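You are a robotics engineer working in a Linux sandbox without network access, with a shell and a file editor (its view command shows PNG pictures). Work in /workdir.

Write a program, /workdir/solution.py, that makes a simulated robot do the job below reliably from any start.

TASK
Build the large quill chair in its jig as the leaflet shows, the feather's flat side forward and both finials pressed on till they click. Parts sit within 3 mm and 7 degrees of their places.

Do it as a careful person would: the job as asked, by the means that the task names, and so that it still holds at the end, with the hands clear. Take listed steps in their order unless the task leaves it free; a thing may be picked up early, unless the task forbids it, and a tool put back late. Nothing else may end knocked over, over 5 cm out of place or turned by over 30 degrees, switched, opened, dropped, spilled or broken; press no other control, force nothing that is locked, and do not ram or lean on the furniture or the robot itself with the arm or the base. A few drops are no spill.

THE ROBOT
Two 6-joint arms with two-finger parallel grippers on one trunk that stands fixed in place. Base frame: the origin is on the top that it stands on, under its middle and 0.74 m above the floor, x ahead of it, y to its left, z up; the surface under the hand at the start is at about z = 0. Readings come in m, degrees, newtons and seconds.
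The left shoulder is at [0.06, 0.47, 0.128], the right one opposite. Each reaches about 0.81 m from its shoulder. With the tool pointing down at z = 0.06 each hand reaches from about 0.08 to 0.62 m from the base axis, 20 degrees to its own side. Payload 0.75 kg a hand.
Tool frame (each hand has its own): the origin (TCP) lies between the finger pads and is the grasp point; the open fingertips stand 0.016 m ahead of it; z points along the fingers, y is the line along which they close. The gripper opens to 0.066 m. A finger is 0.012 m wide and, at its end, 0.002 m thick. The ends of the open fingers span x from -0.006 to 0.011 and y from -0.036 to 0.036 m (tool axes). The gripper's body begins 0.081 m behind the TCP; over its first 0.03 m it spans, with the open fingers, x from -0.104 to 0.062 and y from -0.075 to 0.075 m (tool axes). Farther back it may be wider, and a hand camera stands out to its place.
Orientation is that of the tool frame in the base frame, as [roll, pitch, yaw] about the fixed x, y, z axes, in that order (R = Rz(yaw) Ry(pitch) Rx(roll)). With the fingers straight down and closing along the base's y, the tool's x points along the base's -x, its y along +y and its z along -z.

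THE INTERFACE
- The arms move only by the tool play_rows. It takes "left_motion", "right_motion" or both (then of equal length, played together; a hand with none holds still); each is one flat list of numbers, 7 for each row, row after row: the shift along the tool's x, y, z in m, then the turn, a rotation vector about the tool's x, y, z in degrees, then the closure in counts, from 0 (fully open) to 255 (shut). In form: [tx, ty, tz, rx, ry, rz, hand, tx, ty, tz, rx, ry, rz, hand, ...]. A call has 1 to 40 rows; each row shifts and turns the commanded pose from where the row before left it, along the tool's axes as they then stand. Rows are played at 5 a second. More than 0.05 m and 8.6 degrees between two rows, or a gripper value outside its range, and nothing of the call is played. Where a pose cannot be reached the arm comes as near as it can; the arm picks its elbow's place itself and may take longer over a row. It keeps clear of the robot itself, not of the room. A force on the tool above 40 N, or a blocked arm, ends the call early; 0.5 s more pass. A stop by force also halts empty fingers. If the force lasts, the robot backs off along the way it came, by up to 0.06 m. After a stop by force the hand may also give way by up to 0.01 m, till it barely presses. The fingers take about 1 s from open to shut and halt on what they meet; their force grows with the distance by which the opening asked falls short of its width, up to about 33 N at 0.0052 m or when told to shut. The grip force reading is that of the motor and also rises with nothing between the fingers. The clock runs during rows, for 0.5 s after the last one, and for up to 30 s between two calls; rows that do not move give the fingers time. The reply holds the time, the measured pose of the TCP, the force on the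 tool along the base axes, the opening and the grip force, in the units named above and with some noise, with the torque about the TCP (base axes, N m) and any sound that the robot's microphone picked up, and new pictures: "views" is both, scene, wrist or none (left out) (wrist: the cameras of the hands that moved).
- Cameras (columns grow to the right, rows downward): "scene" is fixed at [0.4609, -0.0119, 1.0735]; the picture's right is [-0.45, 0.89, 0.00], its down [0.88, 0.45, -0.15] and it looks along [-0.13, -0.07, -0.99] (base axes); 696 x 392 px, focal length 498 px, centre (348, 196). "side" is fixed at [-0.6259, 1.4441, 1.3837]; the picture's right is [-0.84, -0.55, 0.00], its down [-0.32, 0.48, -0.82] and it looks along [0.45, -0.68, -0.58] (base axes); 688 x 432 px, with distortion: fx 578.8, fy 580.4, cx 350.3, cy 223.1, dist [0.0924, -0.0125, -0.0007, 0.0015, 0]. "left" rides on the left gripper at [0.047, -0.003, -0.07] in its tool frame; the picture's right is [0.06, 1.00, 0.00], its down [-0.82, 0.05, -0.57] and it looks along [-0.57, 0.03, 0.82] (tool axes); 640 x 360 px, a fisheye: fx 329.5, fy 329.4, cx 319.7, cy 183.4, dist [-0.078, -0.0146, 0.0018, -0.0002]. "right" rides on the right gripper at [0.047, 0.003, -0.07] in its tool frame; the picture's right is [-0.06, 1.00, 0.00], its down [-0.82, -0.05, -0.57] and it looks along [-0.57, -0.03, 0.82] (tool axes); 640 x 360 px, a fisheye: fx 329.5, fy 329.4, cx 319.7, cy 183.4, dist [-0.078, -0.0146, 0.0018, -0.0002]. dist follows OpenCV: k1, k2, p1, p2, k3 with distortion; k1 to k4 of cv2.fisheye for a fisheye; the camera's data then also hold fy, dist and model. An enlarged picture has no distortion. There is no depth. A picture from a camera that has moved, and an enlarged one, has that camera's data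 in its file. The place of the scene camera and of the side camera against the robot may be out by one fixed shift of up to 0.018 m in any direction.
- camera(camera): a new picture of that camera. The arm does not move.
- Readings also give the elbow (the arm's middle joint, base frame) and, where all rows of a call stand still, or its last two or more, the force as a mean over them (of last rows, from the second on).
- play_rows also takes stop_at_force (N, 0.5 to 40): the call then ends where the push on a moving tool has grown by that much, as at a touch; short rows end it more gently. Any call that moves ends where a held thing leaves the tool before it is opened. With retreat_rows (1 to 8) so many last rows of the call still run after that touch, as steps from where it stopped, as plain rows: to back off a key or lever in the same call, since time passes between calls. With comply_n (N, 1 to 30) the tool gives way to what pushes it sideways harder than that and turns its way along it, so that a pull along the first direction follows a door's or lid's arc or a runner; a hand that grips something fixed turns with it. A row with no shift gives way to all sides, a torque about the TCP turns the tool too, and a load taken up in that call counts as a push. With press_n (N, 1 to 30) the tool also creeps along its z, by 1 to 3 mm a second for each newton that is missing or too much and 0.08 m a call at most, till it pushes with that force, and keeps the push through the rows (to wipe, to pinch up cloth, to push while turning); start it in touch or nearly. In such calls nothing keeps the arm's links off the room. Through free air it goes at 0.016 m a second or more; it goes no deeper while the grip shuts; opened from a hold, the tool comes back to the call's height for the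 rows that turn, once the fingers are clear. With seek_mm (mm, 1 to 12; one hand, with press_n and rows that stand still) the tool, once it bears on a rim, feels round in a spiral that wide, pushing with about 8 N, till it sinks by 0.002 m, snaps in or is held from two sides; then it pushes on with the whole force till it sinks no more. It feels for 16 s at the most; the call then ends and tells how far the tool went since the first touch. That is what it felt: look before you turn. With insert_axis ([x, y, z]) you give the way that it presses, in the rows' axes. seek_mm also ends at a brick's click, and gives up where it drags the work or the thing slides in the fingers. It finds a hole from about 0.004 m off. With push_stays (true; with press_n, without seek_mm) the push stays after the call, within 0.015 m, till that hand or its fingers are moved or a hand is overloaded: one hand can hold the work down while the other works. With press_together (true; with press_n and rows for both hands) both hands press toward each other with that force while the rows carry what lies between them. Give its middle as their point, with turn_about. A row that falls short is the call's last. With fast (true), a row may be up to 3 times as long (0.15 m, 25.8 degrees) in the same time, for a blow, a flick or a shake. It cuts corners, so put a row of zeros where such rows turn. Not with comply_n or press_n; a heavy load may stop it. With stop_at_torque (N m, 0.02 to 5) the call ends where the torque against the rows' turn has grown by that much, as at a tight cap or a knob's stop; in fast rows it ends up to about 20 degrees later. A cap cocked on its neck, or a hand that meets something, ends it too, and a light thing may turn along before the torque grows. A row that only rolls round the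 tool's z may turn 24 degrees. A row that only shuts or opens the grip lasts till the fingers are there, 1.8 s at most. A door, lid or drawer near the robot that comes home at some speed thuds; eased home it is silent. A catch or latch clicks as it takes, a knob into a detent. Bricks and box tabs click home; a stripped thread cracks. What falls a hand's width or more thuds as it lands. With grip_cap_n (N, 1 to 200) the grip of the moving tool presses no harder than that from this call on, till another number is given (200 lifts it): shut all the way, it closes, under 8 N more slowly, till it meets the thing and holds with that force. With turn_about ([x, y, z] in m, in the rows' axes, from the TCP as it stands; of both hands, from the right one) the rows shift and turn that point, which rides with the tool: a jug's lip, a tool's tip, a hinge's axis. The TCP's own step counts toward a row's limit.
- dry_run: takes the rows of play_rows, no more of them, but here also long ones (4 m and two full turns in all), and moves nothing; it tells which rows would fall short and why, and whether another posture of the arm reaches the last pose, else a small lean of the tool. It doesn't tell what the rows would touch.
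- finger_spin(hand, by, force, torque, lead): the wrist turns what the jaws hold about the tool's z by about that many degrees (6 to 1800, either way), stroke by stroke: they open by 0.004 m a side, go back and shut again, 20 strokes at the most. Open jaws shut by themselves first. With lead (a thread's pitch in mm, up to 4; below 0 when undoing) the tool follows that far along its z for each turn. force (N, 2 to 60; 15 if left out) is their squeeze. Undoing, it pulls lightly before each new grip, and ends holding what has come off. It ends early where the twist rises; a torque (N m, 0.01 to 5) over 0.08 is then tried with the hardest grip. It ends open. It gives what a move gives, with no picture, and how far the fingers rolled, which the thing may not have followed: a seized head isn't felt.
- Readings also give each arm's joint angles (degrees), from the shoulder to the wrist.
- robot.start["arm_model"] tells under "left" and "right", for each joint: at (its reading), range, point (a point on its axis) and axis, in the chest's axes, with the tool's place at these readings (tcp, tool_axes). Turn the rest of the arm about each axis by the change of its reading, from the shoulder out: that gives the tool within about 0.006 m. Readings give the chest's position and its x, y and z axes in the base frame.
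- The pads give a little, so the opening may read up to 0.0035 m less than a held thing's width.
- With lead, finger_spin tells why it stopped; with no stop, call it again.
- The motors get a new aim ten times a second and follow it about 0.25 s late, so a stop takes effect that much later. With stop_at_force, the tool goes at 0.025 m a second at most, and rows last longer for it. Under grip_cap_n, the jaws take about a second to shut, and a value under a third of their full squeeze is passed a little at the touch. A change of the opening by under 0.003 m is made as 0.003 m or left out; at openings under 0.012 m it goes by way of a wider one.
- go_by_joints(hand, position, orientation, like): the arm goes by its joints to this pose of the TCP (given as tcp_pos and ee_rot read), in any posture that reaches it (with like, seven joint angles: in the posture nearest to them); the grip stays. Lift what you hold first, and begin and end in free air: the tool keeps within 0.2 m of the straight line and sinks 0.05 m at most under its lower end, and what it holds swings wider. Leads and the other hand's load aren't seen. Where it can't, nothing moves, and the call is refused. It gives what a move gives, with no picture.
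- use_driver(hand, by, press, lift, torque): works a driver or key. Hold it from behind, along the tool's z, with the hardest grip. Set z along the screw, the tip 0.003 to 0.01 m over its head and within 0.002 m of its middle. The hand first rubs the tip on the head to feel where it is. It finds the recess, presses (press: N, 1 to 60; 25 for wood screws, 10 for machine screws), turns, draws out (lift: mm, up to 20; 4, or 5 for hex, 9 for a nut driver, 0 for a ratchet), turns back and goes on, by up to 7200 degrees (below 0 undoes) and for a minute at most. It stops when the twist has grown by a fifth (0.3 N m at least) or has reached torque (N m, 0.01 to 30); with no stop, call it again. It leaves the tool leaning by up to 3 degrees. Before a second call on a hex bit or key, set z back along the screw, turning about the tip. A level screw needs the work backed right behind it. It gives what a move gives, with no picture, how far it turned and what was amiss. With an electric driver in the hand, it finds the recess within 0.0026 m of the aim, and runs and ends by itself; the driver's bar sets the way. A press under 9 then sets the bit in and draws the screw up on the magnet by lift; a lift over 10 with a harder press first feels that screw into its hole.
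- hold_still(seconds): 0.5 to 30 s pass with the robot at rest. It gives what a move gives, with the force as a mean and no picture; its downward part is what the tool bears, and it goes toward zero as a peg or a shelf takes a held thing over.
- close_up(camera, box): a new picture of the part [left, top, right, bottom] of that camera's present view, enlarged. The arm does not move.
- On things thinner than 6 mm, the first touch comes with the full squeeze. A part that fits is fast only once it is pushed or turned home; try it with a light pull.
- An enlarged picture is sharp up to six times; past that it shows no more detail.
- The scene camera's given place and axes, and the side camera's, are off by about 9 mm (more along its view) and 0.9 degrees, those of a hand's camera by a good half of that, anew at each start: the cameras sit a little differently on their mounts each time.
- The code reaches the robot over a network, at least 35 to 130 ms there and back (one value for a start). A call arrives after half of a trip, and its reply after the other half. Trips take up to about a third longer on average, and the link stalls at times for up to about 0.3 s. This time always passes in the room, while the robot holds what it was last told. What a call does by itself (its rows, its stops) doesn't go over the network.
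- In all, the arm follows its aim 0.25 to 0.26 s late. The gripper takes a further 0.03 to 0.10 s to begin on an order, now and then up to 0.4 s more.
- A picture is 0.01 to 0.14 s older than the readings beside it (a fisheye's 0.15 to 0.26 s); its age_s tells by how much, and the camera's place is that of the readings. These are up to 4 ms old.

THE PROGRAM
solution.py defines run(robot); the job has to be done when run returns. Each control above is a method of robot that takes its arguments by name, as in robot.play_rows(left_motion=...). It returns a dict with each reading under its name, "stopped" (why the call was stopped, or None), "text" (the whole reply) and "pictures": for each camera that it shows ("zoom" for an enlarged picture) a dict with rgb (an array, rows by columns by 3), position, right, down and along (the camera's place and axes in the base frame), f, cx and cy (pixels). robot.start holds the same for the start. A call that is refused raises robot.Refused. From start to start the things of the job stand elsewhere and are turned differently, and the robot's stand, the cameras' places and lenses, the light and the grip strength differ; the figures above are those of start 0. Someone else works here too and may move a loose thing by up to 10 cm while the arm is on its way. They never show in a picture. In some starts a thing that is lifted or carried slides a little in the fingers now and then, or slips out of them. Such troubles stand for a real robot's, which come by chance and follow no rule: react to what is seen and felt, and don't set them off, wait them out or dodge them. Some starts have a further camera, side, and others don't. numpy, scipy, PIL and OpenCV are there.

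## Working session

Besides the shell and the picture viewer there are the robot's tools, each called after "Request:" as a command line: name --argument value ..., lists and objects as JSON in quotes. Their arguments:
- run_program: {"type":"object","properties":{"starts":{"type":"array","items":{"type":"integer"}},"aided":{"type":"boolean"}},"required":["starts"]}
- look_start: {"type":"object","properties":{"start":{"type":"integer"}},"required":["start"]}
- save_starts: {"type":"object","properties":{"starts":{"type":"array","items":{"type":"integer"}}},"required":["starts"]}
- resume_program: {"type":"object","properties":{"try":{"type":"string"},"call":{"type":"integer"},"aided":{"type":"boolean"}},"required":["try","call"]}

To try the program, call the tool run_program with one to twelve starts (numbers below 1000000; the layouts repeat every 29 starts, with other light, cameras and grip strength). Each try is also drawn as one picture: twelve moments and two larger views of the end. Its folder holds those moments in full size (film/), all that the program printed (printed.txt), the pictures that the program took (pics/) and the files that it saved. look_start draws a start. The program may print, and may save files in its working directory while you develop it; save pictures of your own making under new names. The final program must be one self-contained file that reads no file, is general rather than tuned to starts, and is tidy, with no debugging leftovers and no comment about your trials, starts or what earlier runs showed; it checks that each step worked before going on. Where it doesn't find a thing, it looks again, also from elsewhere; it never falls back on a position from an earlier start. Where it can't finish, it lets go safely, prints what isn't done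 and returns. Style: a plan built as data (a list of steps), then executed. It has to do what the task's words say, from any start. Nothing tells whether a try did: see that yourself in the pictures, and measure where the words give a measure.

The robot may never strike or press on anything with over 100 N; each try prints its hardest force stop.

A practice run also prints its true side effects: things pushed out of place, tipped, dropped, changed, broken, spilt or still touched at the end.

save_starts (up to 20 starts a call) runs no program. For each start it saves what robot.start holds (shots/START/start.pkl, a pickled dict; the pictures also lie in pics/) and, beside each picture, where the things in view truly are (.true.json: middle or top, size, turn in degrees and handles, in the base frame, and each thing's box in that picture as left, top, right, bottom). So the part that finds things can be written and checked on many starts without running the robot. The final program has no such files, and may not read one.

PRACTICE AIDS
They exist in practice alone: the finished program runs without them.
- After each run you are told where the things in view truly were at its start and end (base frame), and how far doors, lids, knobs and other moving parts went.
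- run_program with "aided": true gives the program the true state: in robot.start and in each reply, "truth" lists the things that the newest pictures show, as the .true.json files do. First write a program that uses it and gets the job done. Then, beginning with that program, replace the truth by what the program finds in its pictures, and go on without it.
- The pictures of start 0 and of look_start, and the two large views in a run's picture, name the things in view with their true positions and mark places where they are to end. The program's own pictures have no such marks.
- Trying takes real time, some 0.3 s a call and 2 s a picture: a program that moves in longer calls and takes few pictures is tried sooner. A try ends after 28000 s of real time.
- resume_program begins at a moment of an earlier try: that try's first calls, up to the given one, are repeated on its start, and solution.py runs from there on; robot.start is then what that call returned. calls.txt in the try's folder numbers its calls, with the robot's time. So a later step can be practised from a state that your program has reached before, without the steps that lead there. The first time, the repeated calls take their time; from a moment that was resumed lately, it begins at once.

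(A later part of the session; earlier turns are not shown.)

```bash
cd /workdir/dev; cat p6_job.py p7_plan.py dbg.py devlib.py build.sh sum.sh
```

```text
# ---------------------------------------------------------------- handling parts

PAD = np.array([2.8, 0, 8])
Grasp = collections.namedtuple("Grasp", "arm hold width twin short")
Grasp.__doc__ = "An arm, its tool's pose in the part's frame, the width, the goal's twin, and how far short of home it lets go."


def lifted(place, height):
    return pose((0, 0, height)) @ place


def backed(tool, distance):
    return tool @ pose((0, 0, -distance))


class Builder(Bench):
    """Finds, takes, fits and checks the parts."""

    def __init__(self, robot):
        super().__init__(robot)
        self.done = {"jig": self.jig}

    # ------------------------------------------------------------ finding

    def leaf_through(self, part, album):
        """The places at which the pictures seem to show a part, the likeliest first."""
        ground, found = self.ground(part), []
        for arm, view in album:
            found.append(self.spot(arm, [view], part, ground))
            if found[-1][0] > 0.8:
                break
        return [place for score, place in sorted(found, key=lambda f: -f[0]) if score > 0.42]

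    def inspect(self, arm, views, part):
        """Make sure of a loose part's pose from close by; False if it is not about there."""
        ground = self.ground(part)
        ground = ground[np.linalg.norm((ground - part.centre())[:, :2], axis=1) < 22]
        score, place = self.spot(arm, views, part, ground)
        if score > 0.5:
            self.measure(arm, views, part, [place], self.lying_doubt(part))
        return score > 0.5

    def view_closely(self, part):
        """Bring a camera near a part's believed place and look at it."""
        at = part.centre()
        for arm in sorted(self.arms, key=lambda a: norm(apply(a.stand, a.shoulder) - at)):
            if not arm.held and self.gaze(arm, at, 125 + 1.2 * part.radius):
                return arm, self.look(arm, [(at, part.radius + 12)], [part])
        raise Trouble(f"no camera gets near the {part.name}")

    def find(self, part):
        """Find a loose part: at its believed place, in the last pictures, or by looking round again."""
        def places():
            if part.pose is not None:
                yield part.pose
            part.pose = None
            yield from self.leaf_through(part, self.album[-1:])[:1]
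            for shift in (0, 1):
                self.album = []
                for arm in self.arms:
                    self.scan(arm, shift)
                yield from self.leaf_through(part, self.album)[:3]

        for place in places():
            part.pose, part.cov = place, self.lying_doubt(part)
            arm, views = self.view_closely(part)
            if self.inspect(arm, views, part):
                return
            self.album.append((arm, views[0]))
            part.pose = None
        raise Trouble(f"the {part.name} is not to be found")

    # ------------------------------------------------------------ choosing a grasp

    def seating(self, step, height):
        """The part's level pose when its underside is at that height of what it goes on."""
        at = np.array([apply(self.done[name].pose, (x, y, height)) for name, x, y in step.onto])
        own, middle = np.array(step.own, float), at.mean(0)
        yaw = wrap(yaw_of(self.done[step.onto[0][0]].pose), np.pi)
        if len(own) > 1:
            yaw = np.angle(np.sum((at - middle)[:, :2] @ (1, 1j) * (own @ (1, -1j))))
        return flat(*middle, yaw)

    def choose(self, part, mouth, home):
        """The best way to take a part and bring it by way of the mouth to its home."""
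        def cost(arm, tool):
            q = arm.solve(inv(arm.stand) @ tool)
            return strain(q) if arm.allows(q) else np.inf

        def best_twins(arm, place, hold, more):
            costs = np.array([cost(arm, t @ hold) + more(t @ hold) for t in part.twins(place)])
            return [(costs[k], k) for k in np.argsort(costs)[:7] if costs[k] < 14]

        @functools.lru_cache(None)
        def taking(k, twin):
            arm, hold, width = holds[k]
            tool = part.twins(part.pose)[twin] @ hold
            opening = min(66, width + 12)
            if not arm.reaches(tool, backed(tool, 35), lifted(tool, 30)):
                return np.inf
            room = min(self.clearance(arm, backed(tool, back), opening) - back / 15 for back in (0, 10, 22, 35))
            room = min(room, self.clearance(arm, tool, width, ignore=[part]))
            return np.inf if room < 0 else 2 * np.exp(-room / 2)

        @functools.lru_cache(None)
        def fitting(k, twin):
            arm, hold, width = holds[k]
            top, bottom = (part.twins(place)[twin] @ hold for place in (mouth, home))
            depth = norm(top[:3, 3] - bottom[:3, 3])
            for short in np.arange(0, max(0.6 * depth, 3) if depth > 30 or part.name == "pad" else 1, 2 + depth // 25):
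                tool = lifted(bottom, short)
                if not arm.reaches(tool, backed(tool, 35), lifted(top, 24)):
                    continue
                room = min(self.clearance(arm, t, min(66, width + 8), ignore=[part])
                           for t in (tool, lifted(tool, (depth - short) / 2), lifted(top, 10), backed(tool, 15), backed(tool, 35)))
                if room > 0.5:
                    return 3 * np.exp(-room / 3) + short / 15, short
            return np.inf, 0

        holds, options = [], []
        for arm, (point, angle, width, leans) in itertools.product(self.arms, part.handles):
            for lean in leans:
                hold = pointing(point, angle * DEG, lean * DEG)
                picks = best_twins(arm, part.pose, hold, lambda t: 30 * t[2, 1] ** 2)
                places = best_twins(arm, mouth, hold, lambda t: 0) if picks else []
                for deep in (8, 6, 4.5, 3.5) if part.turns < 24 or part.name == "finial" else (8,):
                    shifted = hold @ pose(-PAD - (0, 0, 8 - deep))
                    foot = apply(inv(shifted @ arm.eye), (0, 0, 0))
                    blind = max(0, np.arctan2(abs(foot[1]), foot[2]) / DEG - 24) / 3 if part.turns == 24 else 0
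                    holds.append((arm, shifted, width))
                    base = 0.25 * (8 - deep) + blind + (lean / 45) ** 2
                    options += [(base + a + 1.5 * b, len(holds) - 1, i, j) for a, i in picks for b, j in places]
        best = (np.inf,)
        for base, k, i, j in sorted(options):
            if base > best[0]:
                break
            if taking(k, i) < np.inf:
                best = min(best, (base + taking(k, i) + fitting(k, j)[0], k, i, j))
        if best[0] == np.inf:
            return None
        _, k, i, j = best
        part.pose = part.twins(part.pose)[i]
        spin = carry(flat(0, 0, 0, -2 * np.pi * i / part.turns))
        part.cov = spin @ part.cov @ spin.T
        return Grasp(*holds[k], j, fitting(k, j)[1])

    # ------------------------------------------------------------ taking

    def grip_doubt(self, hold, shift, turn):
        """The covariance of a part's pose from deviations along and about the gripping pads' axes."""
        j = carry(hold @ pose(PAD))
        return j @ spread(shift, turn) @ j.T

    def take(self, part, grasp):
        arm, hold = grasp.arm, grasp.hold
        self.make_way(arm)
        arm.grip(min(66, grasp.width + 14))
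        self.travel(arm, arm.reach(backed(part.pose @ hold, 35)))
        views = self.look(arm, [(part.centre(), part.radius)], [part])
        if self.measure(arm, views, part, [part.pose], part.cov + spread((0.5, 0.5, 0.1), 1), wide=True) < 0.45:
            raise Trouble(f"the {part.name} is not where it was")
        if part.turns == 24:
            hold = self.respin(part, hold, arm.tool())
        tool = part.pose @ hold
        arm.creep(backed(tool, 16) if part.turns == 24 else lifted(tool, 16), 5)
        arm.settle(lifted(tool, 0.5), PAD, 1.4, 1.6)
        arm.grip(0)
        arm.play([arm.order] * 2)
        if not -5 < arm.width - grasp.width < 2.5:
            raise Trouble(f"the fingers close to {arm.width:.0f} mm on the {part.name}")
        views = self.look(arm, [(part.centre(), part.radius)], [part], touching=True)
        tool = views[0].pose @ inv(arm.eye)
        off = to_twist(inv(tool @ pose(PAD)) @ part.pose @ hold @ pose(PAD)) * (0, 1, 0, 1, 0, 1)
        squared = tool @ pose(PAD) @ from_twist(-off) @ inv(tool @ pose(PAD)) @ part.pose
        self.measure(arm, views, part, [squared], self.grip_doubt(hold, (0.4, 1, 0.4), (1, 0.6, 1)), wide=True)
        part.anchor = part.pose = inv(views[0].pose) @ part.pose
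        part.rides, arm.held = True, part
        arm.glide(lifted(arm.tool(), 30), pace=8, free=False)

    def respin(self, part, hold, tool):
        """Turn a round part's frame about its axis so that the hold is as like the tool's pose as it can be."""
        m = hold[:3, :3] @ tool[:3, :3].T @ part.pose[:3, :3]
        part.pose = part.pose @ flat(0, 0, 0, np.arctan2(m[0, 1] - m[1, 0], m[0, 0] + m[1, 1]))
        return hold

    def check_hold(self, arm, views):
        """Measure how the held part sits in the fingers."""
        part = arm.held
        pad = inv(arm.eye) @ pose(PAD)
        slides = np.arange(-10, 10.1, 1.0)
        moves = pad @ from_twists(grid(slides, [0], slides, [0], np.arange(-20, 21, 2) * DEG, [0])) @ inv(pad)
        part.pose = part.anchor
        starts = self.likely(arm, views[0], part, moves, 2)
        hold = inv(arm.eye @ part.anchor)
        share = self.measure(arm, views, part, starts, self.grip_doubt(hold, (0.5, 0.5, 0.5), (0.7, 1.5, 0.7)))
        if np.abs(apply(part.pose, part.hull) - apply(part.anchor, part.hull)).max() > 2.5:
            part.anchor = part.pose
        if arm.width < 3 or share < 0.3:
            raise Trouble(f"the {part.name} is not seen in the fingers")

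    # ------------------------------------------------------------ fitting

    def fit_in(self, step, part, grasp):
        arm, bottom = grasp.arm, step.home + grasp.short

        def tool_at(height):
            return part.twins(self.seating(step, height))[grasp.twin] @ inv(arm.eye @ part.pose)

        def foot():
            return (arm.eye @ part.pose)[:3, 3]

        def height(camera):
            return (camera @ part.pose - self.seating(step, 0))[2, 3]

        def seen_height(at, touching):
            views = self.look(arm, [(self.seating(step, at)[:3, 3], 18 if part.turns == 24 else 0.8 * part.radius)], touching=touching)
            self.check_hold(arm, views)
            return height(views[0].pose)

        def passes(gate):
            for force in (5, 7):
                arm.press(tool_at(min(gate - 1.5, height(arm.camera()))), foot(), force)
                now = height(arm.camera()) if gate - bottom < 10 else seen_height(gate, True)
                if not gate - 3.2 < now < gate - 0.7:
                    break
            return now < gate - 3.2

        def slides_home():
            now = height(arm.camera())
            while now > bottom + 20:
                arm.creep(tool_at(now - 16), free=False)
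                now, before = height(arm.camera()), now
                if now > before - 9:
                    arm.press(tool_at(now), foot(), 6)
                    now = seen_height(now, True)
                    if now > before - 6:
                        return False
            if grasp.short:
                arm.creep(tool_at(bottom + 2), free=False)
                return True
            if part.name == "finial":
                arm.heard = ""
                for force in (9, 14, 20, 27, 33):
                    arm.press(tool_at(bottom + 1), foot(), force, keep=1.2 / force)
                    seen_height(bottom, True)
                    if "click" in arm.heard:
                        return True
                return True
            for force in (4, 8):
                arm.press(tool_at(bottom), foot(), force, keep=1.2 / force, pace=2.5)
                if seen_height(bottom, True) < bottom + 2.2:
                    return True
            return False

        self.travel(arm, arm.reach(tool_at(step.gates[0] + 24)))
        arm.creep(tool_at(step.gates[0] + 15))
        for _ in range(12):
            seen_height(step.gates[0], False)
            arm.settle(tool_at(step.gates[0] + 5), foot(), 0.8 if part.name == "pad" else 1.3, 2.5)
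            if all(passes(gate) for gate in step.gates) and slides_home():
                break
            arm.creep(tool_at(max(height(arm.camera()) + 4, step.gates[0] + 9)), free=False)
        else:
            raise Trouble(f"the {part.name} does not go in")
        arm.grip(min(66, grasp.width + 8))
        arm.play([arm.order])
        part.pose = part.twins(self.seating(step, step.home))[grasp.twin]
        part.rides, arm.held = False, None
        arm.creep(backed(arm.tool(), 35), 6, free=False)

    def check_fit(self, arm, step, part):
        """Look how a released part sits; returns how far it is above its home."""
        for other in self.done.values():
            other.cov = other.cov + spread((0.3, 0.3, 0.05), (0.7, 0.7, 0.3) if other.turns == 24 else (0.2, 0.2, 0.5))
        home = part.pose
        views = self.look(arm, [(part.centre(), part.radius)], [part])
        moves = from_twists(grid([0], [0], np.arange(-6, step.gates[0] - step.home + 3, 0.7), [0], [0], [0]))
        starts = self.likely(arm, views[0], part, moves, 1.5)
        share = self.measure(arm, views, part, starts, spread((0.3, 0.3, 2), 1.5))
        if share < 0.4:
            raise Trouble(f"the {part.name} is not seen in its place")
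        return part.pose[2, 3] - home[2, 3]

    def build(self, step):
        part = next(p for p in self.parts if p.name == step.kind and not p.built)
        if part.name not in ("leg", "post", "feather"):
            self.find(part)
        grasp = self.choose(part, self.seating(step, step.gates[0]), self.seating(step, step.home))
        if grasp is None:
            raise Trouble(f"no way to take the {part.name}")
        self.take(part, grasp)
        self.fit_in(step, part, grasp)
        self.check_fit(grasp.arm, step, part)
        part.built, self.done[step.name] = True, part

    def take_stock(self):
        self.survey()
        for part in self.parts:
            if part.pose is None:
                found = self.leaf_through(part, self.album)
                if found:
                    part.pose, part.cov = found[0], self.lying_doubt(part)


# ---------------------------------------------------------------- the plan

# A step: the kind of part, the points of the finished things that it goes on, its own matching points,
# and the heights in those things' frames at which its underside first meets them and at which it is home.
Step = collections.namedtuple("Step", "name kind onto own gates home")
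LEGS = ["rear right leg", "front right leg", "rear left leg", "front left leg"]
POSTS = ["left post", "right post"]
ON_LEGS, ON_POSTS = ([(name, 0, 0) for name in names] for names in (LEGS, POSTS))
PLAN = [
    *[Step(name, "leg", [("jig", *hole)], [(0, 0)], [26], 8) for name, hole in zip(LEGS, LEG_HOLES)],
    Step("stretcher", "stretcher", ON_LEGS, LEG_HOLES, [87, 78.5], 35),
    Step("seat", "seat", ON_LEGS, LEG_HOLES, [87], 78),
    Step("pad", "pad", [("seat", 0, 0)], [(0, 0)], [10], 4),
    *[Step(name, "post", [("seat", *hole)], [(0, 0)], [10], 1) for name, hole in zip(POSTS, POST_HOLES)],
    Step("back rail", "rail", ON_POSTS, [(0, 36), (0, -36)], [133, 113.5], 28),
    Step("feather", "feather", [("back rail", 0, 0)], [(0, 0)], [9], 0),
    Step("crest", "crest", ON_POSTS, [(0, 36), (0, -36)], [133], 113),
    *[Step(name.replace("post", "finial"), "finial", [(name, 0, 0)], [(0, 0)], [133], 125) for name in POSTS],
]


def run(robot):
    builder = Builder(robot)
    builder.take_stock()
    for step in PLAN:
        builder.build(step)


# ======== development hook (not part of the final program)
import pickle, time, traceback, sys, os
np.set_printoptions(precision=1, suppress=True, linewidth=220)
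LOG = open('log.txt', 'a', buffering=1)
class Proxy:
    def __init__(s, r, n=0): s.r, s.n, s.start, s.Refused, s.t = r, n, r.start, r.Refused, 0
    def __getattr__(s, k):
        def f(**a):
            s.n += 1; o = getattr(s.r, k)(**a); s.t = o.get('t', s.t)
            snd = [l for l in o['text'].split('\n') if 'sound' in l.lower() or 'click' in l.lower() or 'thud' in l.lower()]
            if snd or o.get('stopped'): log('   !!', o.get('stopped'), snd)
            return o
        return f
P = None; NPIC = [0]
def log(*a): print(*[f'{x:.2f}' if isinstance(x, float) else x for x in a], file=LOG)
def tw(a, b): return to_twist(inv(a) @ b) * [1, 1, 1, 57.3, 57.3, 57.3]
def dump(b, arm, views, tag):
    NPIC[0] += 1; ims = [cv2.resize(draw(v, b.in_sight(v, arm)), (480, 480), interpolation=cv2.INTER_AREA) for v in views]
    cv2.putText(ims[0], f'{NPIC[0]} {tag}', (3, 15), 0, .5, (0, 255, 255), 1); cv2.imwrite(f'v{NPIC[0]:03d}.jpg', np.hstack(ims)); return f'v{NPIC[0]}'
def hook(cls, name, after):
    f = getattr(cls, name)
    def g(*a, **k):
        t = time.process_time()
        try: r = f(*a, **k)
        except Trouble as e: log('   trouble in', name, e); raise
        after(r, time.process_time() - t, *a, **k); return r
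    setattr(cls, name, g)
def _reg(r, t, b, arm, views, doubted=(), touching=False):
    u = [x for x in b.in_sight(views[0], arm) if x not in doubted and not x.rides]
    d = (views[0].pose @ inv(arm.eye))[:3, 3] - b.before[:3, 3]
    if len(arm.sights) > 6 or not r: log(f'  look#{P.n}', arm.hand[0], 'ok' if r else 'FAIL', 'T' * touching, f'{sum(x.matched for x in u):.0f}/{sum(x.seen for x in u)}', 'd', d, *[f'{x.name}:{x.share():.1f}' for x in u if x.seen > 25 and x.share() < .5], '' if r else dump(b, arm, views, 'fail'))
_r = Bench.register
def reg(b, arm, *a, **k): b.before = arm.tool(); return _r(b, arm, *a, **k)
Bench.register = reg; hook(Bench, 'register', _reg)
def _meas(r, t, b, arm, views, part, starts, cov, wide=False):
    who = sys._getframe(2).f_code.co_name
    if who == 'judge': return
    W = views[0].pose @ part.pose if part.rides else part.pose
    log('   meas', who, part.name, f'{r:.2f}/{part.seen}', 'd', tw(starts[0], part.pose), 'at', W[:3, 3], 'ax', W[:2, 2] * 57.3, f'yaw {yaw_of(W) / DEG:.1f}', dump(b, arm, views, who))
hook(Bench, 'measure', _meas)
def _fine(name):
    f0 = getattr(Arm, name)
    def g(arm, goal, *a, **k):
        p = (arm.eye @ arm.held.pose)[:3, 3] if arm.held else PAD; f = lambda: apply(arm.tool(), p) - apply(goal, p)
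        b = f(); f0(arm, goal, *a, **k)
        log('    ' + name, a[1:2] or '', b, '->', f(), 'turn', turn_of(arm.tool()[:3, :3] @ goal[:3, :3].T) / DEG, f"Fz {arm.reply[arm.hand + '_wrist_force'][2]:.0f}")
    setattr(Arm, name, g)
_fine('creep'); _fine('press')
hook(Arm, 'grip', lambda r, t, arm, o, **k: log('    grip', o, 'width', arm.width))
def _choose(g, t, b, part, mouth, home):
    if g is None: return log(' choose none')
    a, c = part.pose @ g.hold, part.twins(home)[g.twin] @ g.hold
    hd = lambda T: f'head {np.arctan2(T[1, 1], T[0, 1]) / DEG - 90:.0f} lean {np.arcsin(-T[2, 0]) / DEG:.0f} q {(g.arm.solve(inv(g.arm.stand) @ T) / DEG).round()}'
    log(' choose', g.arm.hand, apply(g.hold, PAD), hd(a), '->', hd(c), 'short', g.short, f'{t:.0f}s')
hook(Builder, 'choose', _choose)
def save(b, name):
    album, b.album, b.robot = b.album, [], None
    for a in b.arms: a.robot = None
    _K(open(f'state_{name}.pkl', 'wb')).dump((b, P.n, NPIC[0]))
    b.album, b.robot = album, P
    for a in b.arms: a.robot = P
class _K(pickle.Pickler):
    def persistent_id(s, o): return o.__name__ if isinstance(o, type) and o.__name__ in ('Builder', 'Arm', 'Part', 'Body', 'Shape', 'View', 'Step', 'Grasp') else None
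class _U(pickle.Unpickler):
    def persistent_load(s, n): return globals()[n]
_build = Builder.build
def build(b, step):
    k = PLAN.index(step); save(b, k); log(f'== {k} {step.name} call {P.n} t {P.t:.0f} cpu {time.process_time():.0f}')
    if k > LAST: raise SystemExit
    return _build(b, step)
Builder.build = build
_run = run
def run(robot):
    global P
    P = Proxy(robot)
    try:
        if RESUME:
            b, P.n, NPIC[0] = _U(open(RESUME, 'rb')).load(); b.robot = P
            for a in b.arms: a.robot = P; a.__dict__.setdefault('slack', np.zeros(6)); a.__dict__.setdefault('creeps', 0)
            for step in PLAN[int(RESUME.split('_')[-1][:-4]):]: b.build(step)
        else: _run(P)
    except SystemExit: pass
    except Exception: log(traceback.format_exc()); print(traceback.format_exc()[-300:])
    log('end call', P.n, 't', P.t, 'cpu', time.process_time())
import json,glob,pickle,os,sys,time
for _f in sorted(glob.glob('/workdir/dev/p[0-9]*.py')): exec(compile(open(_f).read(),_f,'exec'))
np.set_printoptions(precision=2,suppress=True,linewidth=200)
def loadpic(f):
    c=json.load(open(f[:-3]+'json')); c['rgb']=cv2.imread(f)[...,::-1].copy(); return c
exec(open('/workdir/dev/draw.py').read())
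def sheet(ims,n,name='m'):
    ims=list(ims)+[ims[0]*0]*(-len(ims)%n)
    cv2.imwrite(f'/workdir/pics/{name}.png',np.vstack([np.hstack(ims[i:i+n]) for i in range(0,len(ims),n)]))
class _U(pickle.Unpickler):
    def persistent_load(s, n): return globals()[n]
def state(run,k):
    return _U(open(glob.glob(f'/workdir/runs/{run}*')[0]+f'/state_{k}.pkl','rb')).load()[0]
def pics(run,*calls):
    d=glob.glob(f'/workdir/runs/{run}*')[0]; C=[int(l.split()[0]) for l in open(d+'/calls.txt') if 'close_up' in l]
    F=sorted(glob.glob(d+'/pics/*_zoom.png'),key=lambda f:int(os.path.basename(f).split('_')[0])); M=dict(zip(C[::-1],F[::-1]))
    return [loadpic(M[c]) for c in calls]
def relook(b,arm,run,calls,width=None,doubted=(),touching=False):
    views=[View(p) for p in pics(run,*calls)]
    if width is not None: arm.width=width
    arm.q=arm.solve(views[0].given@inv(arm.mount))
    for v in views: block_fingers(v,arm.eye,arm.width)
    print('reg',b.register(arm,views,doubted,touching)); return views
def show(b,arm,views,size=480): return [cv2.resize(draw(v,b.in_sight(v,arm)),(size,size),interpolation=cv2.INTER_AREA) for v in views]
#!/bin/bash
# build.sh LAST [RUN STEP]
cd /workdir/dev; R=None; [ -n "$2" ] && R="'/workdir/runs/$2/state_$3.pkl'" && grep "^== $3 " ../runs/$2/log.txt
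(cat p[1-9]*.py; echo; echo "LAST, RESUME = $1, $R"; cat draw.py dbg.py) > ../solution.py; python -m py_compile ../solution.py
for r in ../runs/$1*; do echo "$(basename $r): $(grep '^==' $r/log.txt | awk '{printf "%s:%s ",$2,$(NF-2)}') $(grep 'end call' $r/log.txt)"; grep -nE "trouble|^[A-Za-z<>_.]*(Error|Trouble)|!!|FAIL|choose none" $r/log.txt | cut -c1-150 | head -${2:-8}; done
```

```bash
cd /workdir; ls; ls runs | tail -12; ls runs/037_start0 | grep -v '^v' ; grep -n '^== 9' runs/037_start18/log.txt; sed -n '/^== 9/,$p' runs/037_start18/log.txt | cut -c1-190
```

```text
__pycache__
dev
dev_bak1
pics
runs
shots
solution.py
start0
tab.py
tab.txt
033_start0
034_start1
035_start1
036_start0
036_start2
036_start4
037_start0
037_start1
037_start18
037_start2
037_start4
037_start7
calls.txt
film
film.png
log.txt
pics
printed.txt
solution.py
state_0.pkl
state_1.pkl
state_10.pkl
state_2.pkl
state_3.pkl
state_4.pkl
state_5.pkl
state_6.pkl
state_7.pkl
state_8.pkl
state_9.pkl
239:== 9 back rail call 307 t 604 cpu 125
== 9 back rail call 307 t 604 cpu 125
    grip 66 width 65.90
  look#311 r ok  1228/1342 d [-0.2 -0.4 -0.2] finial:0.3 
   meas inspect rail 0.91/569 d [-0. -0.  0. -0.  0.  0.] at [  20.1 -170.    18.1] ax [-0.6  0. ] yaw -0.1 v57
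 choose right [-0.  -1.3  6.5] head 90 lean 40 q [  29.   21.  112.   58.   42. -105.] -> head -270 lean 40 q [ 48.  27.  78.  35.  49. -60.] short 24.00 2s
    grip 30 width 30.10
  look#315 r ok  1208/1666 d [ 1.2  0.2 -0.2] 
   meas take rail 0.74/425 d [0.3 0.5 0.2 0.1 0.3 0.2] at [  20.4 -169.5   18.3] ax [-0.2 -0. ] yaw 0.1 v58
    creep  [  0.7 -24.7  10.5] -> [-0.7 -1.8  1.5] turn [-0.2 -0.4  0.2] Fz 0
    creep  [-0.7 -1.8 17. ] -> [ 2.1 -0.   2.8] turn [ 0.2 -0.2 -0.3] Fz 1
    creep  [ 2.1 -0.   2.8] -> [0.1 1.3 0.3] turn [0.1 0.2 0.1] Fz -1
    grip 0 width 15.40
  look#322 r ok T 658/859 d [-0.3 -0.6 -1. ] 
   meas take rail 0.87/474 d [-0.1 -0.1 -0.2  0.   0.1 -0.7] at [  20.8 -169.6   18. ] ax [ 0.2 -0.1] yaw -0.8 v59
    creep  [-0.7 -0.9 11.2] -> [ 0.  -0.4 -3.4] turn [-0.5  0.2  0.1] Fz -0
  look#327 r ok  1376/1451 d [ 0.7  0.2 -0.7] 
   meas check_hold rail 0.85/473 d [-0.   0.1 -0.1  0.   0.   0.1] at [  8.3   0.7 240.7] ax [0.3 0.5] yaw 1.6 v60
    creep  [1.2 0.7 6.2] -> [ 1.9 -0.  -2.8] turn [-0.2 -0.1  0. ] Fz 0
    creep  [ 1.9 -0.  -2.8] -> [-0.8  0.5 -2.1] turn [-0.3  0.3  0.2] Fz -6
    press (5,) [-0.8  0.6  4.4] -> [ 1.4 -3.6 -7.8] turn [-1.4 -0.3 -0.1] Fz 2
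  look#332 r ok T 1107/1204 d [ 0.1 -0.  -0. ] 
   meas check_hold rail 0.82/473 d [ 0.   0.1 -0.1  0.   0.1  0.1] at [  8.2  -3.6 220.6] ax [-0.3  1.7] yaw 0.3 v61
    press (5,) [ 0.9 -2.5 11.7] -> [ 2.9 -1.6  0. ] turn [-0.2 -0.9 -0.3] Fz 4
  look#335 r ok T 1032/1426 d [ 0.3 -0.2 -0.1] post:0.2 seat:0.4 pad:0.1 
   meas check_hold rail 0.74/399 d [ 0.   0.2 -0.1  0.7  0.2  0.3] at [ 10.4  -2.8 208.9] ax [-0.8 -0.3] yaw 0.9 v62
    press (7,) [ 2.3 -1.5  0. ] -> [ 3.9 -3.1 -0.6] turn [-0.4 -1.  -0.3] Fz 7
  look#338 r ok T 1044/1416 d [-0.2 -0.2  0.3] post:0.3 seat:0.4 pad:0.0 
   meas check_hold rail 0.75/419 d [ 0.   0.3 -0.1  1.7  0.1  0.4] at [ 11.6  -4.2 208.6] ax [-1.4 -0.5] yaw -0.3 v63
    creep  [  2.3  -2.4 -30.6] -> [-0.1 -1.7  4.6] turn [ 0.4 -0.4 -0.1] Fz -6
  look#341 r ok  1340/1577 d [ 0.3  0.1 -0.2] post:0.3 
   meas check_hold rail 0.83/497 d [ 0.   0.2 -0.1  1.6  0.1  0.5] at [  9.6  -3.3 243.4] ax [-0.5 -0.3] yaw -2.3 v64
    creep  [ 0.2 -1.7  9.2] -> [ 0.2 -1.1  5.4] turn [ 0.5 -0.4 -0.2] Fz 1
    creep  [ 0.2 -1.1  5.4] -> [ 0.2 -1.   4. ] turn [ 0.3 -0.2 -0.1] Fz 3
    creep  [ 0.2 -1.   4. ] -> [ 0.3 -0.7  3.6] turn [ 0.3 -0.2  0. ] Fz 1
    creep  [ 0.3 -0.7  3.6] -> [-0.3  0.1  0.5] turn [0.1 0.1 0.1] Fz -2
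    press (5,) [-0.2  0.1  7. ] -> [ 1.9 -2.8 -9.4] turn [-1.5 -0.  -0. ] Fz -4
  look#348 r ok T 937/1212 d [-0.5 -0.2 -0.6] post:0.2 
   meas check_hold rail 0.79/476 d [ 0.1  0.6 -0.1  7.9  0.   0.6] at [ 10.5  -4.3 218.3] ax [-0.5 -4.6] yaw -1.6 v65
    press (5,) [ 2.2 -2.4 10. ] -> [ 3.8 -1.8 -0.2] turn [-0.2 -0.6 -0.2] Fz 3
  look#351 r ok T 1008/1582 d [ 0.2 -0.3 -1. ] post:0.4 post:0.3 seat:0.3 pad:0.1 
   meas check_hold rail 0.82/508 d [-0.1 -0.   0.   1.   0.5  0.1] at [ 12.6  -3.8 207.7] ax [-0.2 -0.9] yaw -1.7 v66
    press (7,) [ 3.7 -1.8  0. ] -> [  2.4  -2.8 -10.5] turn [-1.6 -0.1 -0.1] Fz 5
  look#354 r ok T 967/1450 d [ 0.2 -0.3  0.4] post:0.4 post:0.1 
   meas check_hold rail 0.77/413 d [-0.   0.3 -0.   7.5  0.2  0.1] at [ 11.4  -4.7 198.5] ax [-0.7 -4.6] yaw -1.5 v67
    creep  [ 3.  -2.9 16. ] -> [ 0.9 -1.2  6.4] turn [ 0.7 -0.4 -0. ] Fz -0
    creep  [ 1.1 -1.3 16. ] -> [ 4.9  0.5 14.9] turn [ 1.9 -1.5 -0.2] Fz 10
    press (6,) [4.7 0.7 0. ] -> [ 2.9 -3.8 -3.7] turn [-0.9 -0.4  0. ] Fz 1
  look#359 r ok T 817/1675 d [ 0.1 -0.3 -0.5] post:0.4 post:0.2 seat:0.2 pad:0.2 
   meas check_hold rail 0.84/414 d [-0.1 -0.   0.1 -0.2  0.4 -0. ] at [ 11.3  -5.6 183.2] ax [-0.1  1.2] yaw -1.3 v68
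    creep  [  1.9  -3.1 -55.2] -> [ 0.1 -0.2 -0.5] turn [ 0.1  0.2 -0. ] Fz -8
  look#362 r ok  1172/1396 d [ 0.4 -0.  -0.7] post:0.2 
   meas check_hold rail 0.85/629 d [ 0.  -0.1  0.2 -0.2 -0.1 -0. ] at [  9.9  -2.4 237.8] ax [-0.3  0. ] yaw -2.1 v69
    creep  [ 0.2 -0.1  3.5] -> [-0.3  0.3 -1.5] turn [-0.1  0.1  0.2] Fz -3
    press (5,) [-0.2  0.2  5. ] -> [ 1.7 -2.2 -3.6] turn [-0.5  0.1 -0.3] Fz -2
  look#366 r ok T 861/1217 d [-0.9 -0.5 -0.3] post:0.3 seat:0.2 pad:0.1 
   meas check_hold rail 0.86/589 d [-0.   0.3  0.1  8.   0.1  0. ] at [ 10.   -4.4 224.4] ax [-0.2 -7.5] yaw -2.2 v70
    press (5,) [ 2.1 -2.1 15.8] -> [ 0.8 -1.4 -4.2] turn [-0.6  0.3  0.2] Fz -8
  look#369 r ok T 1021/1394 d [-0.1 -0.5 -0.6] post:0.2 post:0.1 
   meas check_hold rail 0.61/638 d [-0.4  2.9 -3.4 23.1  1.3  0.6] at [  9.2  -0.8 200.7] ax [  0.9 -21.7] yaw -0.6 v71
Traceback (most recent call last):
  File "solution.py", line 1732, in run
    else: _run(P)
          ~~~~^^^
  File "solution.py", line 1637, in run
    builder.build(step)
    ~~~~~~~~~~~~~^^^^^^
  File "solution.py", line 1721, in build
    return _build(b, step)
  File "solution.py", line 1599, in build
    self.fit_in(step, part, grasp)
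    ~~~~~~~~~~~^^^^^^^^^^^^^^^^^^^
  File "solution.py", line 1567, in fit_in
    if all(passes(gate) for gate in step.gates) and slides_home():
                                                    ~~~~~~~~~~~^^
  File "solution.py", line 1538, in slides_home
    arm.creep(tool_at(now - 16), free=False)
    ~~~~~~~~~^^^^^^^^^^^^^^^^^^^^^^^^^^^^^^^
  File "solution.py", line 1696, in g
    b = f(); f0(arm, goal, *a, **k)
             ~~^^^^^^^^^^^^^^^^^^^^
  File "solution.py", line 427, in creep
    self.wiggle(self.line(goal, pace))
                ~~~~~~~~~^^^^^^^^^^^^
  File "solution.py", line 423, in line
    return [q + lead for q in self.joints(start, goal, max(4, int(norm((goal - start)[:3, 3]) / pace)))]
                              ~~~~~~~~~~~^^^^^^^^^^^^^^^^^^^^^^^^^^^^^^^^^^^^^^^^^^^^^^^^^^^^^^^^^^^^^^
  File "solution.py", line 406, in joints
    raise Trouble(f"the {self.hand} arm does not reach")
<run_path>.Trouble: the right arm does not reach

end call 369 t 731.70 cpu 143.44
```

```bash
cd /workdir; sed -n '/^== 9/,$p' runs/037_start0/log.txt | cut -c1-190; cat dev/vs.py; ls runs/037_start0/film
```

```text
== 9 back rail call 300 t 635 cpu 115
    grip 66 width 65.90
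  look#304 r ok  1469/1582 d [ 0.1 -0.1 -0.1] 
   meas inspect rail 0.91/551 d [-0. -0.  0. -0.  0. -0.] at [  20.2 -170.    17.8] ax [-0.5 -0.3] yaw 0.1 v55
 choose right [0. 0. 5.] head -270 lean 20 q [ 25.  12. 117.  26.  45. -85.] -> head 89 lean 20 q [ 47.  18.  85.  16.  63. -50.] short 30.00 4s
    grip 30 width 30.00
  look#308 r ok  1213/1528 d [-0.4  0.1 -0. ] 
   meas take rail 0.92/679 d [-0.3  0.2  0.2 -0.2  1.7 -0.1] at [  19.9 -169.8   18. ] ax [ 1.2 -0.1] yaw 0.0 v56
    creep  [ -0.7 -12.6  16.9] -> [ 0.7 -0.3  0.9] turn [-0.1 -0.3 -0.1] Fz -0
    creep  [ 0.7 -0.3 16.4] -> [1.7 0.3 1.4] turn [ 0.2 -0.3  0. ] Fz 0
    creep  [1.7 0.3 1.4] -> [ 0.  -0.7  0.1] turn [-0.2 -0.  -0. ] Fz -0
    grip 0 width 15.40
  look#315 r ok T 633/800 d [-0.2  0.7  0.3] 
   meas take rail 0.91/606 d [ 0.  -0.1  0.2 -0.  -0.7  0.1] at [  19.8 -170.    18.2] ax [ 0.6 -0.1] yaw 0.1 v57
    creep  [1.7 2.1 8.8] -> [ 1.6  2.3 -4.3] turn [-0.2  0.1  0. ] Fz 6
  look#320 r ok  1033/1180 d [0.  0.3 0.1] 
   meas check_hold rail 0.85/668 d [ 0.   0.2 -0.3  0.3 -0.1 -0. ] at [ 10.    4.8 240.2] ax [ 0.1 -0.2] yaw -2.3 v58
    creep  [1.9 2.8 5.5] -> [-0.9 -0.2  0.7] turn [ 0.2  0.1 -0.1] Fz 3
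    press (5,) [-0.9 -0.1  7.2] -> [ 1.1 -4.1  0.2] turn [-0.4 -0.3 -0.3] Fz -3
  look#324 r ok T 848/1075 d [-0.8  0.2 -0.2] seat:0.2 
   meas check_hold rail 0.88/626 d [-0.   0.1 -0.1  0.3 -0.1 -0.1] at [  8.5  -2.5 228.4] ax [-0.4  0.2] yaw -2.8 v59
    press (7,) [ 1.1 -4.3  0.4] -> [ 2.1 -4.8 -3.7] turn [-1.1 -0.4 -0.2] Fz 4
  look#327 r ok T 870/1079 d [ 0.1  0.  -0.5] seat:0.3 
   meas check_hold rail 0.82/584 d [-0.  -0.2  0.3 -5.4  0.4  0. ] at [ 10.4  -3.5 224.3] ax [0.4 6.6] yaw -2.3 v60
    press (5,) [ 2.3 -4.9 16.1] -> [ 0.3 -4.1 -4.3] turn [-1.1 -0.  -0. ] Fz -4
  look#330 r ok T 951/1230 d [-0.7 -0.3 -0. ] post:0.2 post:0.3 
   meas check_hold rail 0.57/335 d [ -0.    1.3   5.9 -18.1   0.1   0. ] at [  7.6  -1.6 210.3] ax [ 0.7 18.7] yaw -2.2 v61
    creep  [  0.   -2.9 -28.4] -> [-0.  -0.9  1.7] turn [-0.1 -0.2 -0.1] Fz 0
  look#333 r ok  1428/1561 d [ 0.1  0.3 -0.4] post:0.3 
   meas check_hold rail 0.79/324 d [-0.  -0.2 -4.9 -6.  -0.4  0.1] at [  8.2   0.7 235.1] ax [-0.3  6. ] yaw -2.4 v62
    press (5,) [ 0.5 -1.   6.7] -> [ 0.2 -5.2 -7.9] turn [-1.8 -0.3  0.3] Fz -0
  look#336 r ok T 1032/1138 d [-0.1  0.2  0.7] post:0.5 
   meas check_hold rail 0.76/335 d [ 0.  -0.2  0.  -0.1  0.3 -0.1] at [  7.9  -3.9 221. ] ax [0.1 1.9] yaw -2.5 v63
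    press (5,) [ 0.9 -4.8 11.6] -> [ 0.6 -4.5 -2.3] turn [-1.4 -1.   0.2] Fz 0
  look#339 r ok T 1069/1321 d [-0.2  0.1  0.5] post:0.4 seat:0.3 
   meas check_hold rail 0.81/283 d [ 0.1  0.2 -0.   3.   0.2 -0.4] at [  7.6  -3.4 206.9] ax [-1.  -1.7] yaw -1.5 v64
    creep  [ 0.4 -4.  16. ] -> [ 2.9 -1.9 10.6] turn [ 0.9 -1.1 -0.6] Fz 5
    press (6,) [ 2.8 -1.9  0. ] -> [ 2.9 -5.3 -1.3] turn [-1.2 -1.3  0.2] Fz 5
  look#343 r ok T 954/1406 d [-0.9  0.3  1. ] post:0.1 post:0.2 seat:0.3 pad:0.2 
   meas check_hold rail 0.76/402 d [ 0.2  0.2  1.3 13.7 -0.  -0.4] at [  9.8  -4.2 201.9] ax [ -1.5 -12.4] yaw -1.1 v65
    creep  [  2.8  -5.1 -37.8] -> [-0.6 -1.6  3.1] turn [ 0.1 -0.3 -0.1] Fz 0
  look#346 r ok  1288/1446 d [0.1 0.5 0.5] 
   meas check_hold rail 0.84/546 d [-0.2  0.  -1.4 -1.5  0.3  0.3] at [  7.2  -0.4 241. ] ax [0.3 1.3] yaw -0.7 v66
    creep  [-0.1 -1.4  5.8] -> [ 0.9 -0.4  0.6] turn [ 0.  -0.2 -0.1] Fz -1
    press (5,) [ 1.  -0.4  7.1] -> [ 1.3 -3.7 -5.8] turn [-1.4 -0.4  0. ] Fz 0
  look#350 r ok T 1071/1128 d [-0.4  0.4  0.2] 
   meas check_hold rail 0.87/540 d [-0.3  0.2 -1.5 -1.4  0.4  0.3] at [  8.3  -2.5 222.6] ax [-0.2  1.2] yaw -0.7 v67
    press (5,) [ 1.2 -3.6 13.6] -> [ 0.4 -5.3 -6.4] turn [-1.6 -0.3  0.2] Fz 0
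  look#353 r ok T 1128/1259 d [-0.5  0.3  0.5] 
   meas check_hold rail 0.81/422 d [-0.2 -0.2 -1.3 -1.5  0.4  0.3] at [  7.5  -4.7 203.1] ax [-0.3  1.6] yaw -0.4 v68
    creep  [ 0.6 -5.5 16. ] -> [ 0.4 -0.9  3.6] turn [ 0.3 -0.6 -0.1] Fz 1
    creep  [ 0.5 -0.9 16. ] -> [-0.3 -1.   4.2] turn [ 0.3 -0.3 -0. ] Fz 0
    creep  [-0.2 -0.9 16. ] -> [ 0.7 -1.2  4.7] turn [ 0.3 -0.6 -0.1] Fz -1
    creep  [ 0.7 -1.2 10.3] -> [ 0.4 -1.3  5.9] turn [ 0.4 -0.5 -0.1] Fz 3
    grip 24 width 24.30
    creep  [  0.3  19.9 -28.8] -> [-1.4 -1.7  1.6] turn [-0.2  0.   0. ] Fz -2
  look#362 r ok  1699/1835 d [-0.4  0.3  0.2] 
   meas check_fit rail 0.92/318 d [-0.6  0.1 -0.4  0.2  1.   0.4] at [  6.3   0.5 124.4] ax [ 1.  -0.2] yaw -0.2 v69
== 10 feather call 362 t 764 cpu 136
 choose right [-3.2  0.  23.2] head -0 lean 45 q [ 34.  11. 128. -88.  22. 112.] -> head -0 lean 45 q [ 68.  15.  96. -49.  59.  89.] short 0.00 2s
    grip 24 width 24.30
Traceback (most recent call last):
  File "solution.py", line 1732, in run
    else: _run(P)
          ~~~~^^^
  File "solution.py", line 1637, in run
    builder.build(step)
    ~~~~~~~~~~~~~^^^^^^
  File "solution.py", line 1721, in build
    return _build(b, step)
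  File "solution.py", line 1598, in build
    self.take(part, grasp)
    ~~~~~~~~~^^^^^^^^^^^^^
  File "solution.py", line 1465, in take
    self.travel(arm, arm.reach(backed(part.pose @ hold, 35)))
    ~~~~~~~~~~~^^^^^^^^^^^^^^^^^^^^^^^^^^^^^^^^^^^^^^^^^^^^^^
  File "solution.py", line 1042, in travel
    raise Trouble(f"no clear way for the {arm.hand} arm")
<run_path>.Trouble: no clear way for the right arm

end call 363 t 768.60 cpu 138.11
import sys,cv2,numpy as np,glob
r=glob.glob('/workdir/runs/'+sys.argv[1]+'*')[0]; ims=[]
for n in sys.argv[2:]:
    im=cv2.imread(f'{r}/v{int(n.rstrip("wz")):03d}.jpg'); L=[im[:,i:i+480] for i in range(0,im.shape[1],480)]
    ims+=L[:1] if n[-1]=='w' else L[-1:] if n[-1]=='z' else L
n=min(len(ims),4 if len(ims)>6 else 3 if len(ims)!=4 else 2); ims+=[ims[0]*0]*(-len(ims)%n); im=np.vstack([np.hstack(ims[i:i+n]) for i in range(0,len(ims),n)])
if n==4: im=cv2.resize(im,None,fx=.75,fy=.75,interpolation=cv2.INTER_AREA)
cv2.imwrite('/workdir/pics/m.png',im)
00_0s.png
01_24s.png
02_58s.png
03_115s.png
04_148s.png
05_195s.png
06_262s.png
07_336s.png
08_417s.png
09_518s.png
10_650s.png
11_769s.png
```

```bash
cd /workdir/dev; python vs.py 037_start0 59z 60z 61z 62z 65z 68z 69w 69z; ls /workdir/pics | head -50
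```

```text
a.png
b.png
leaf.png
m.png
```

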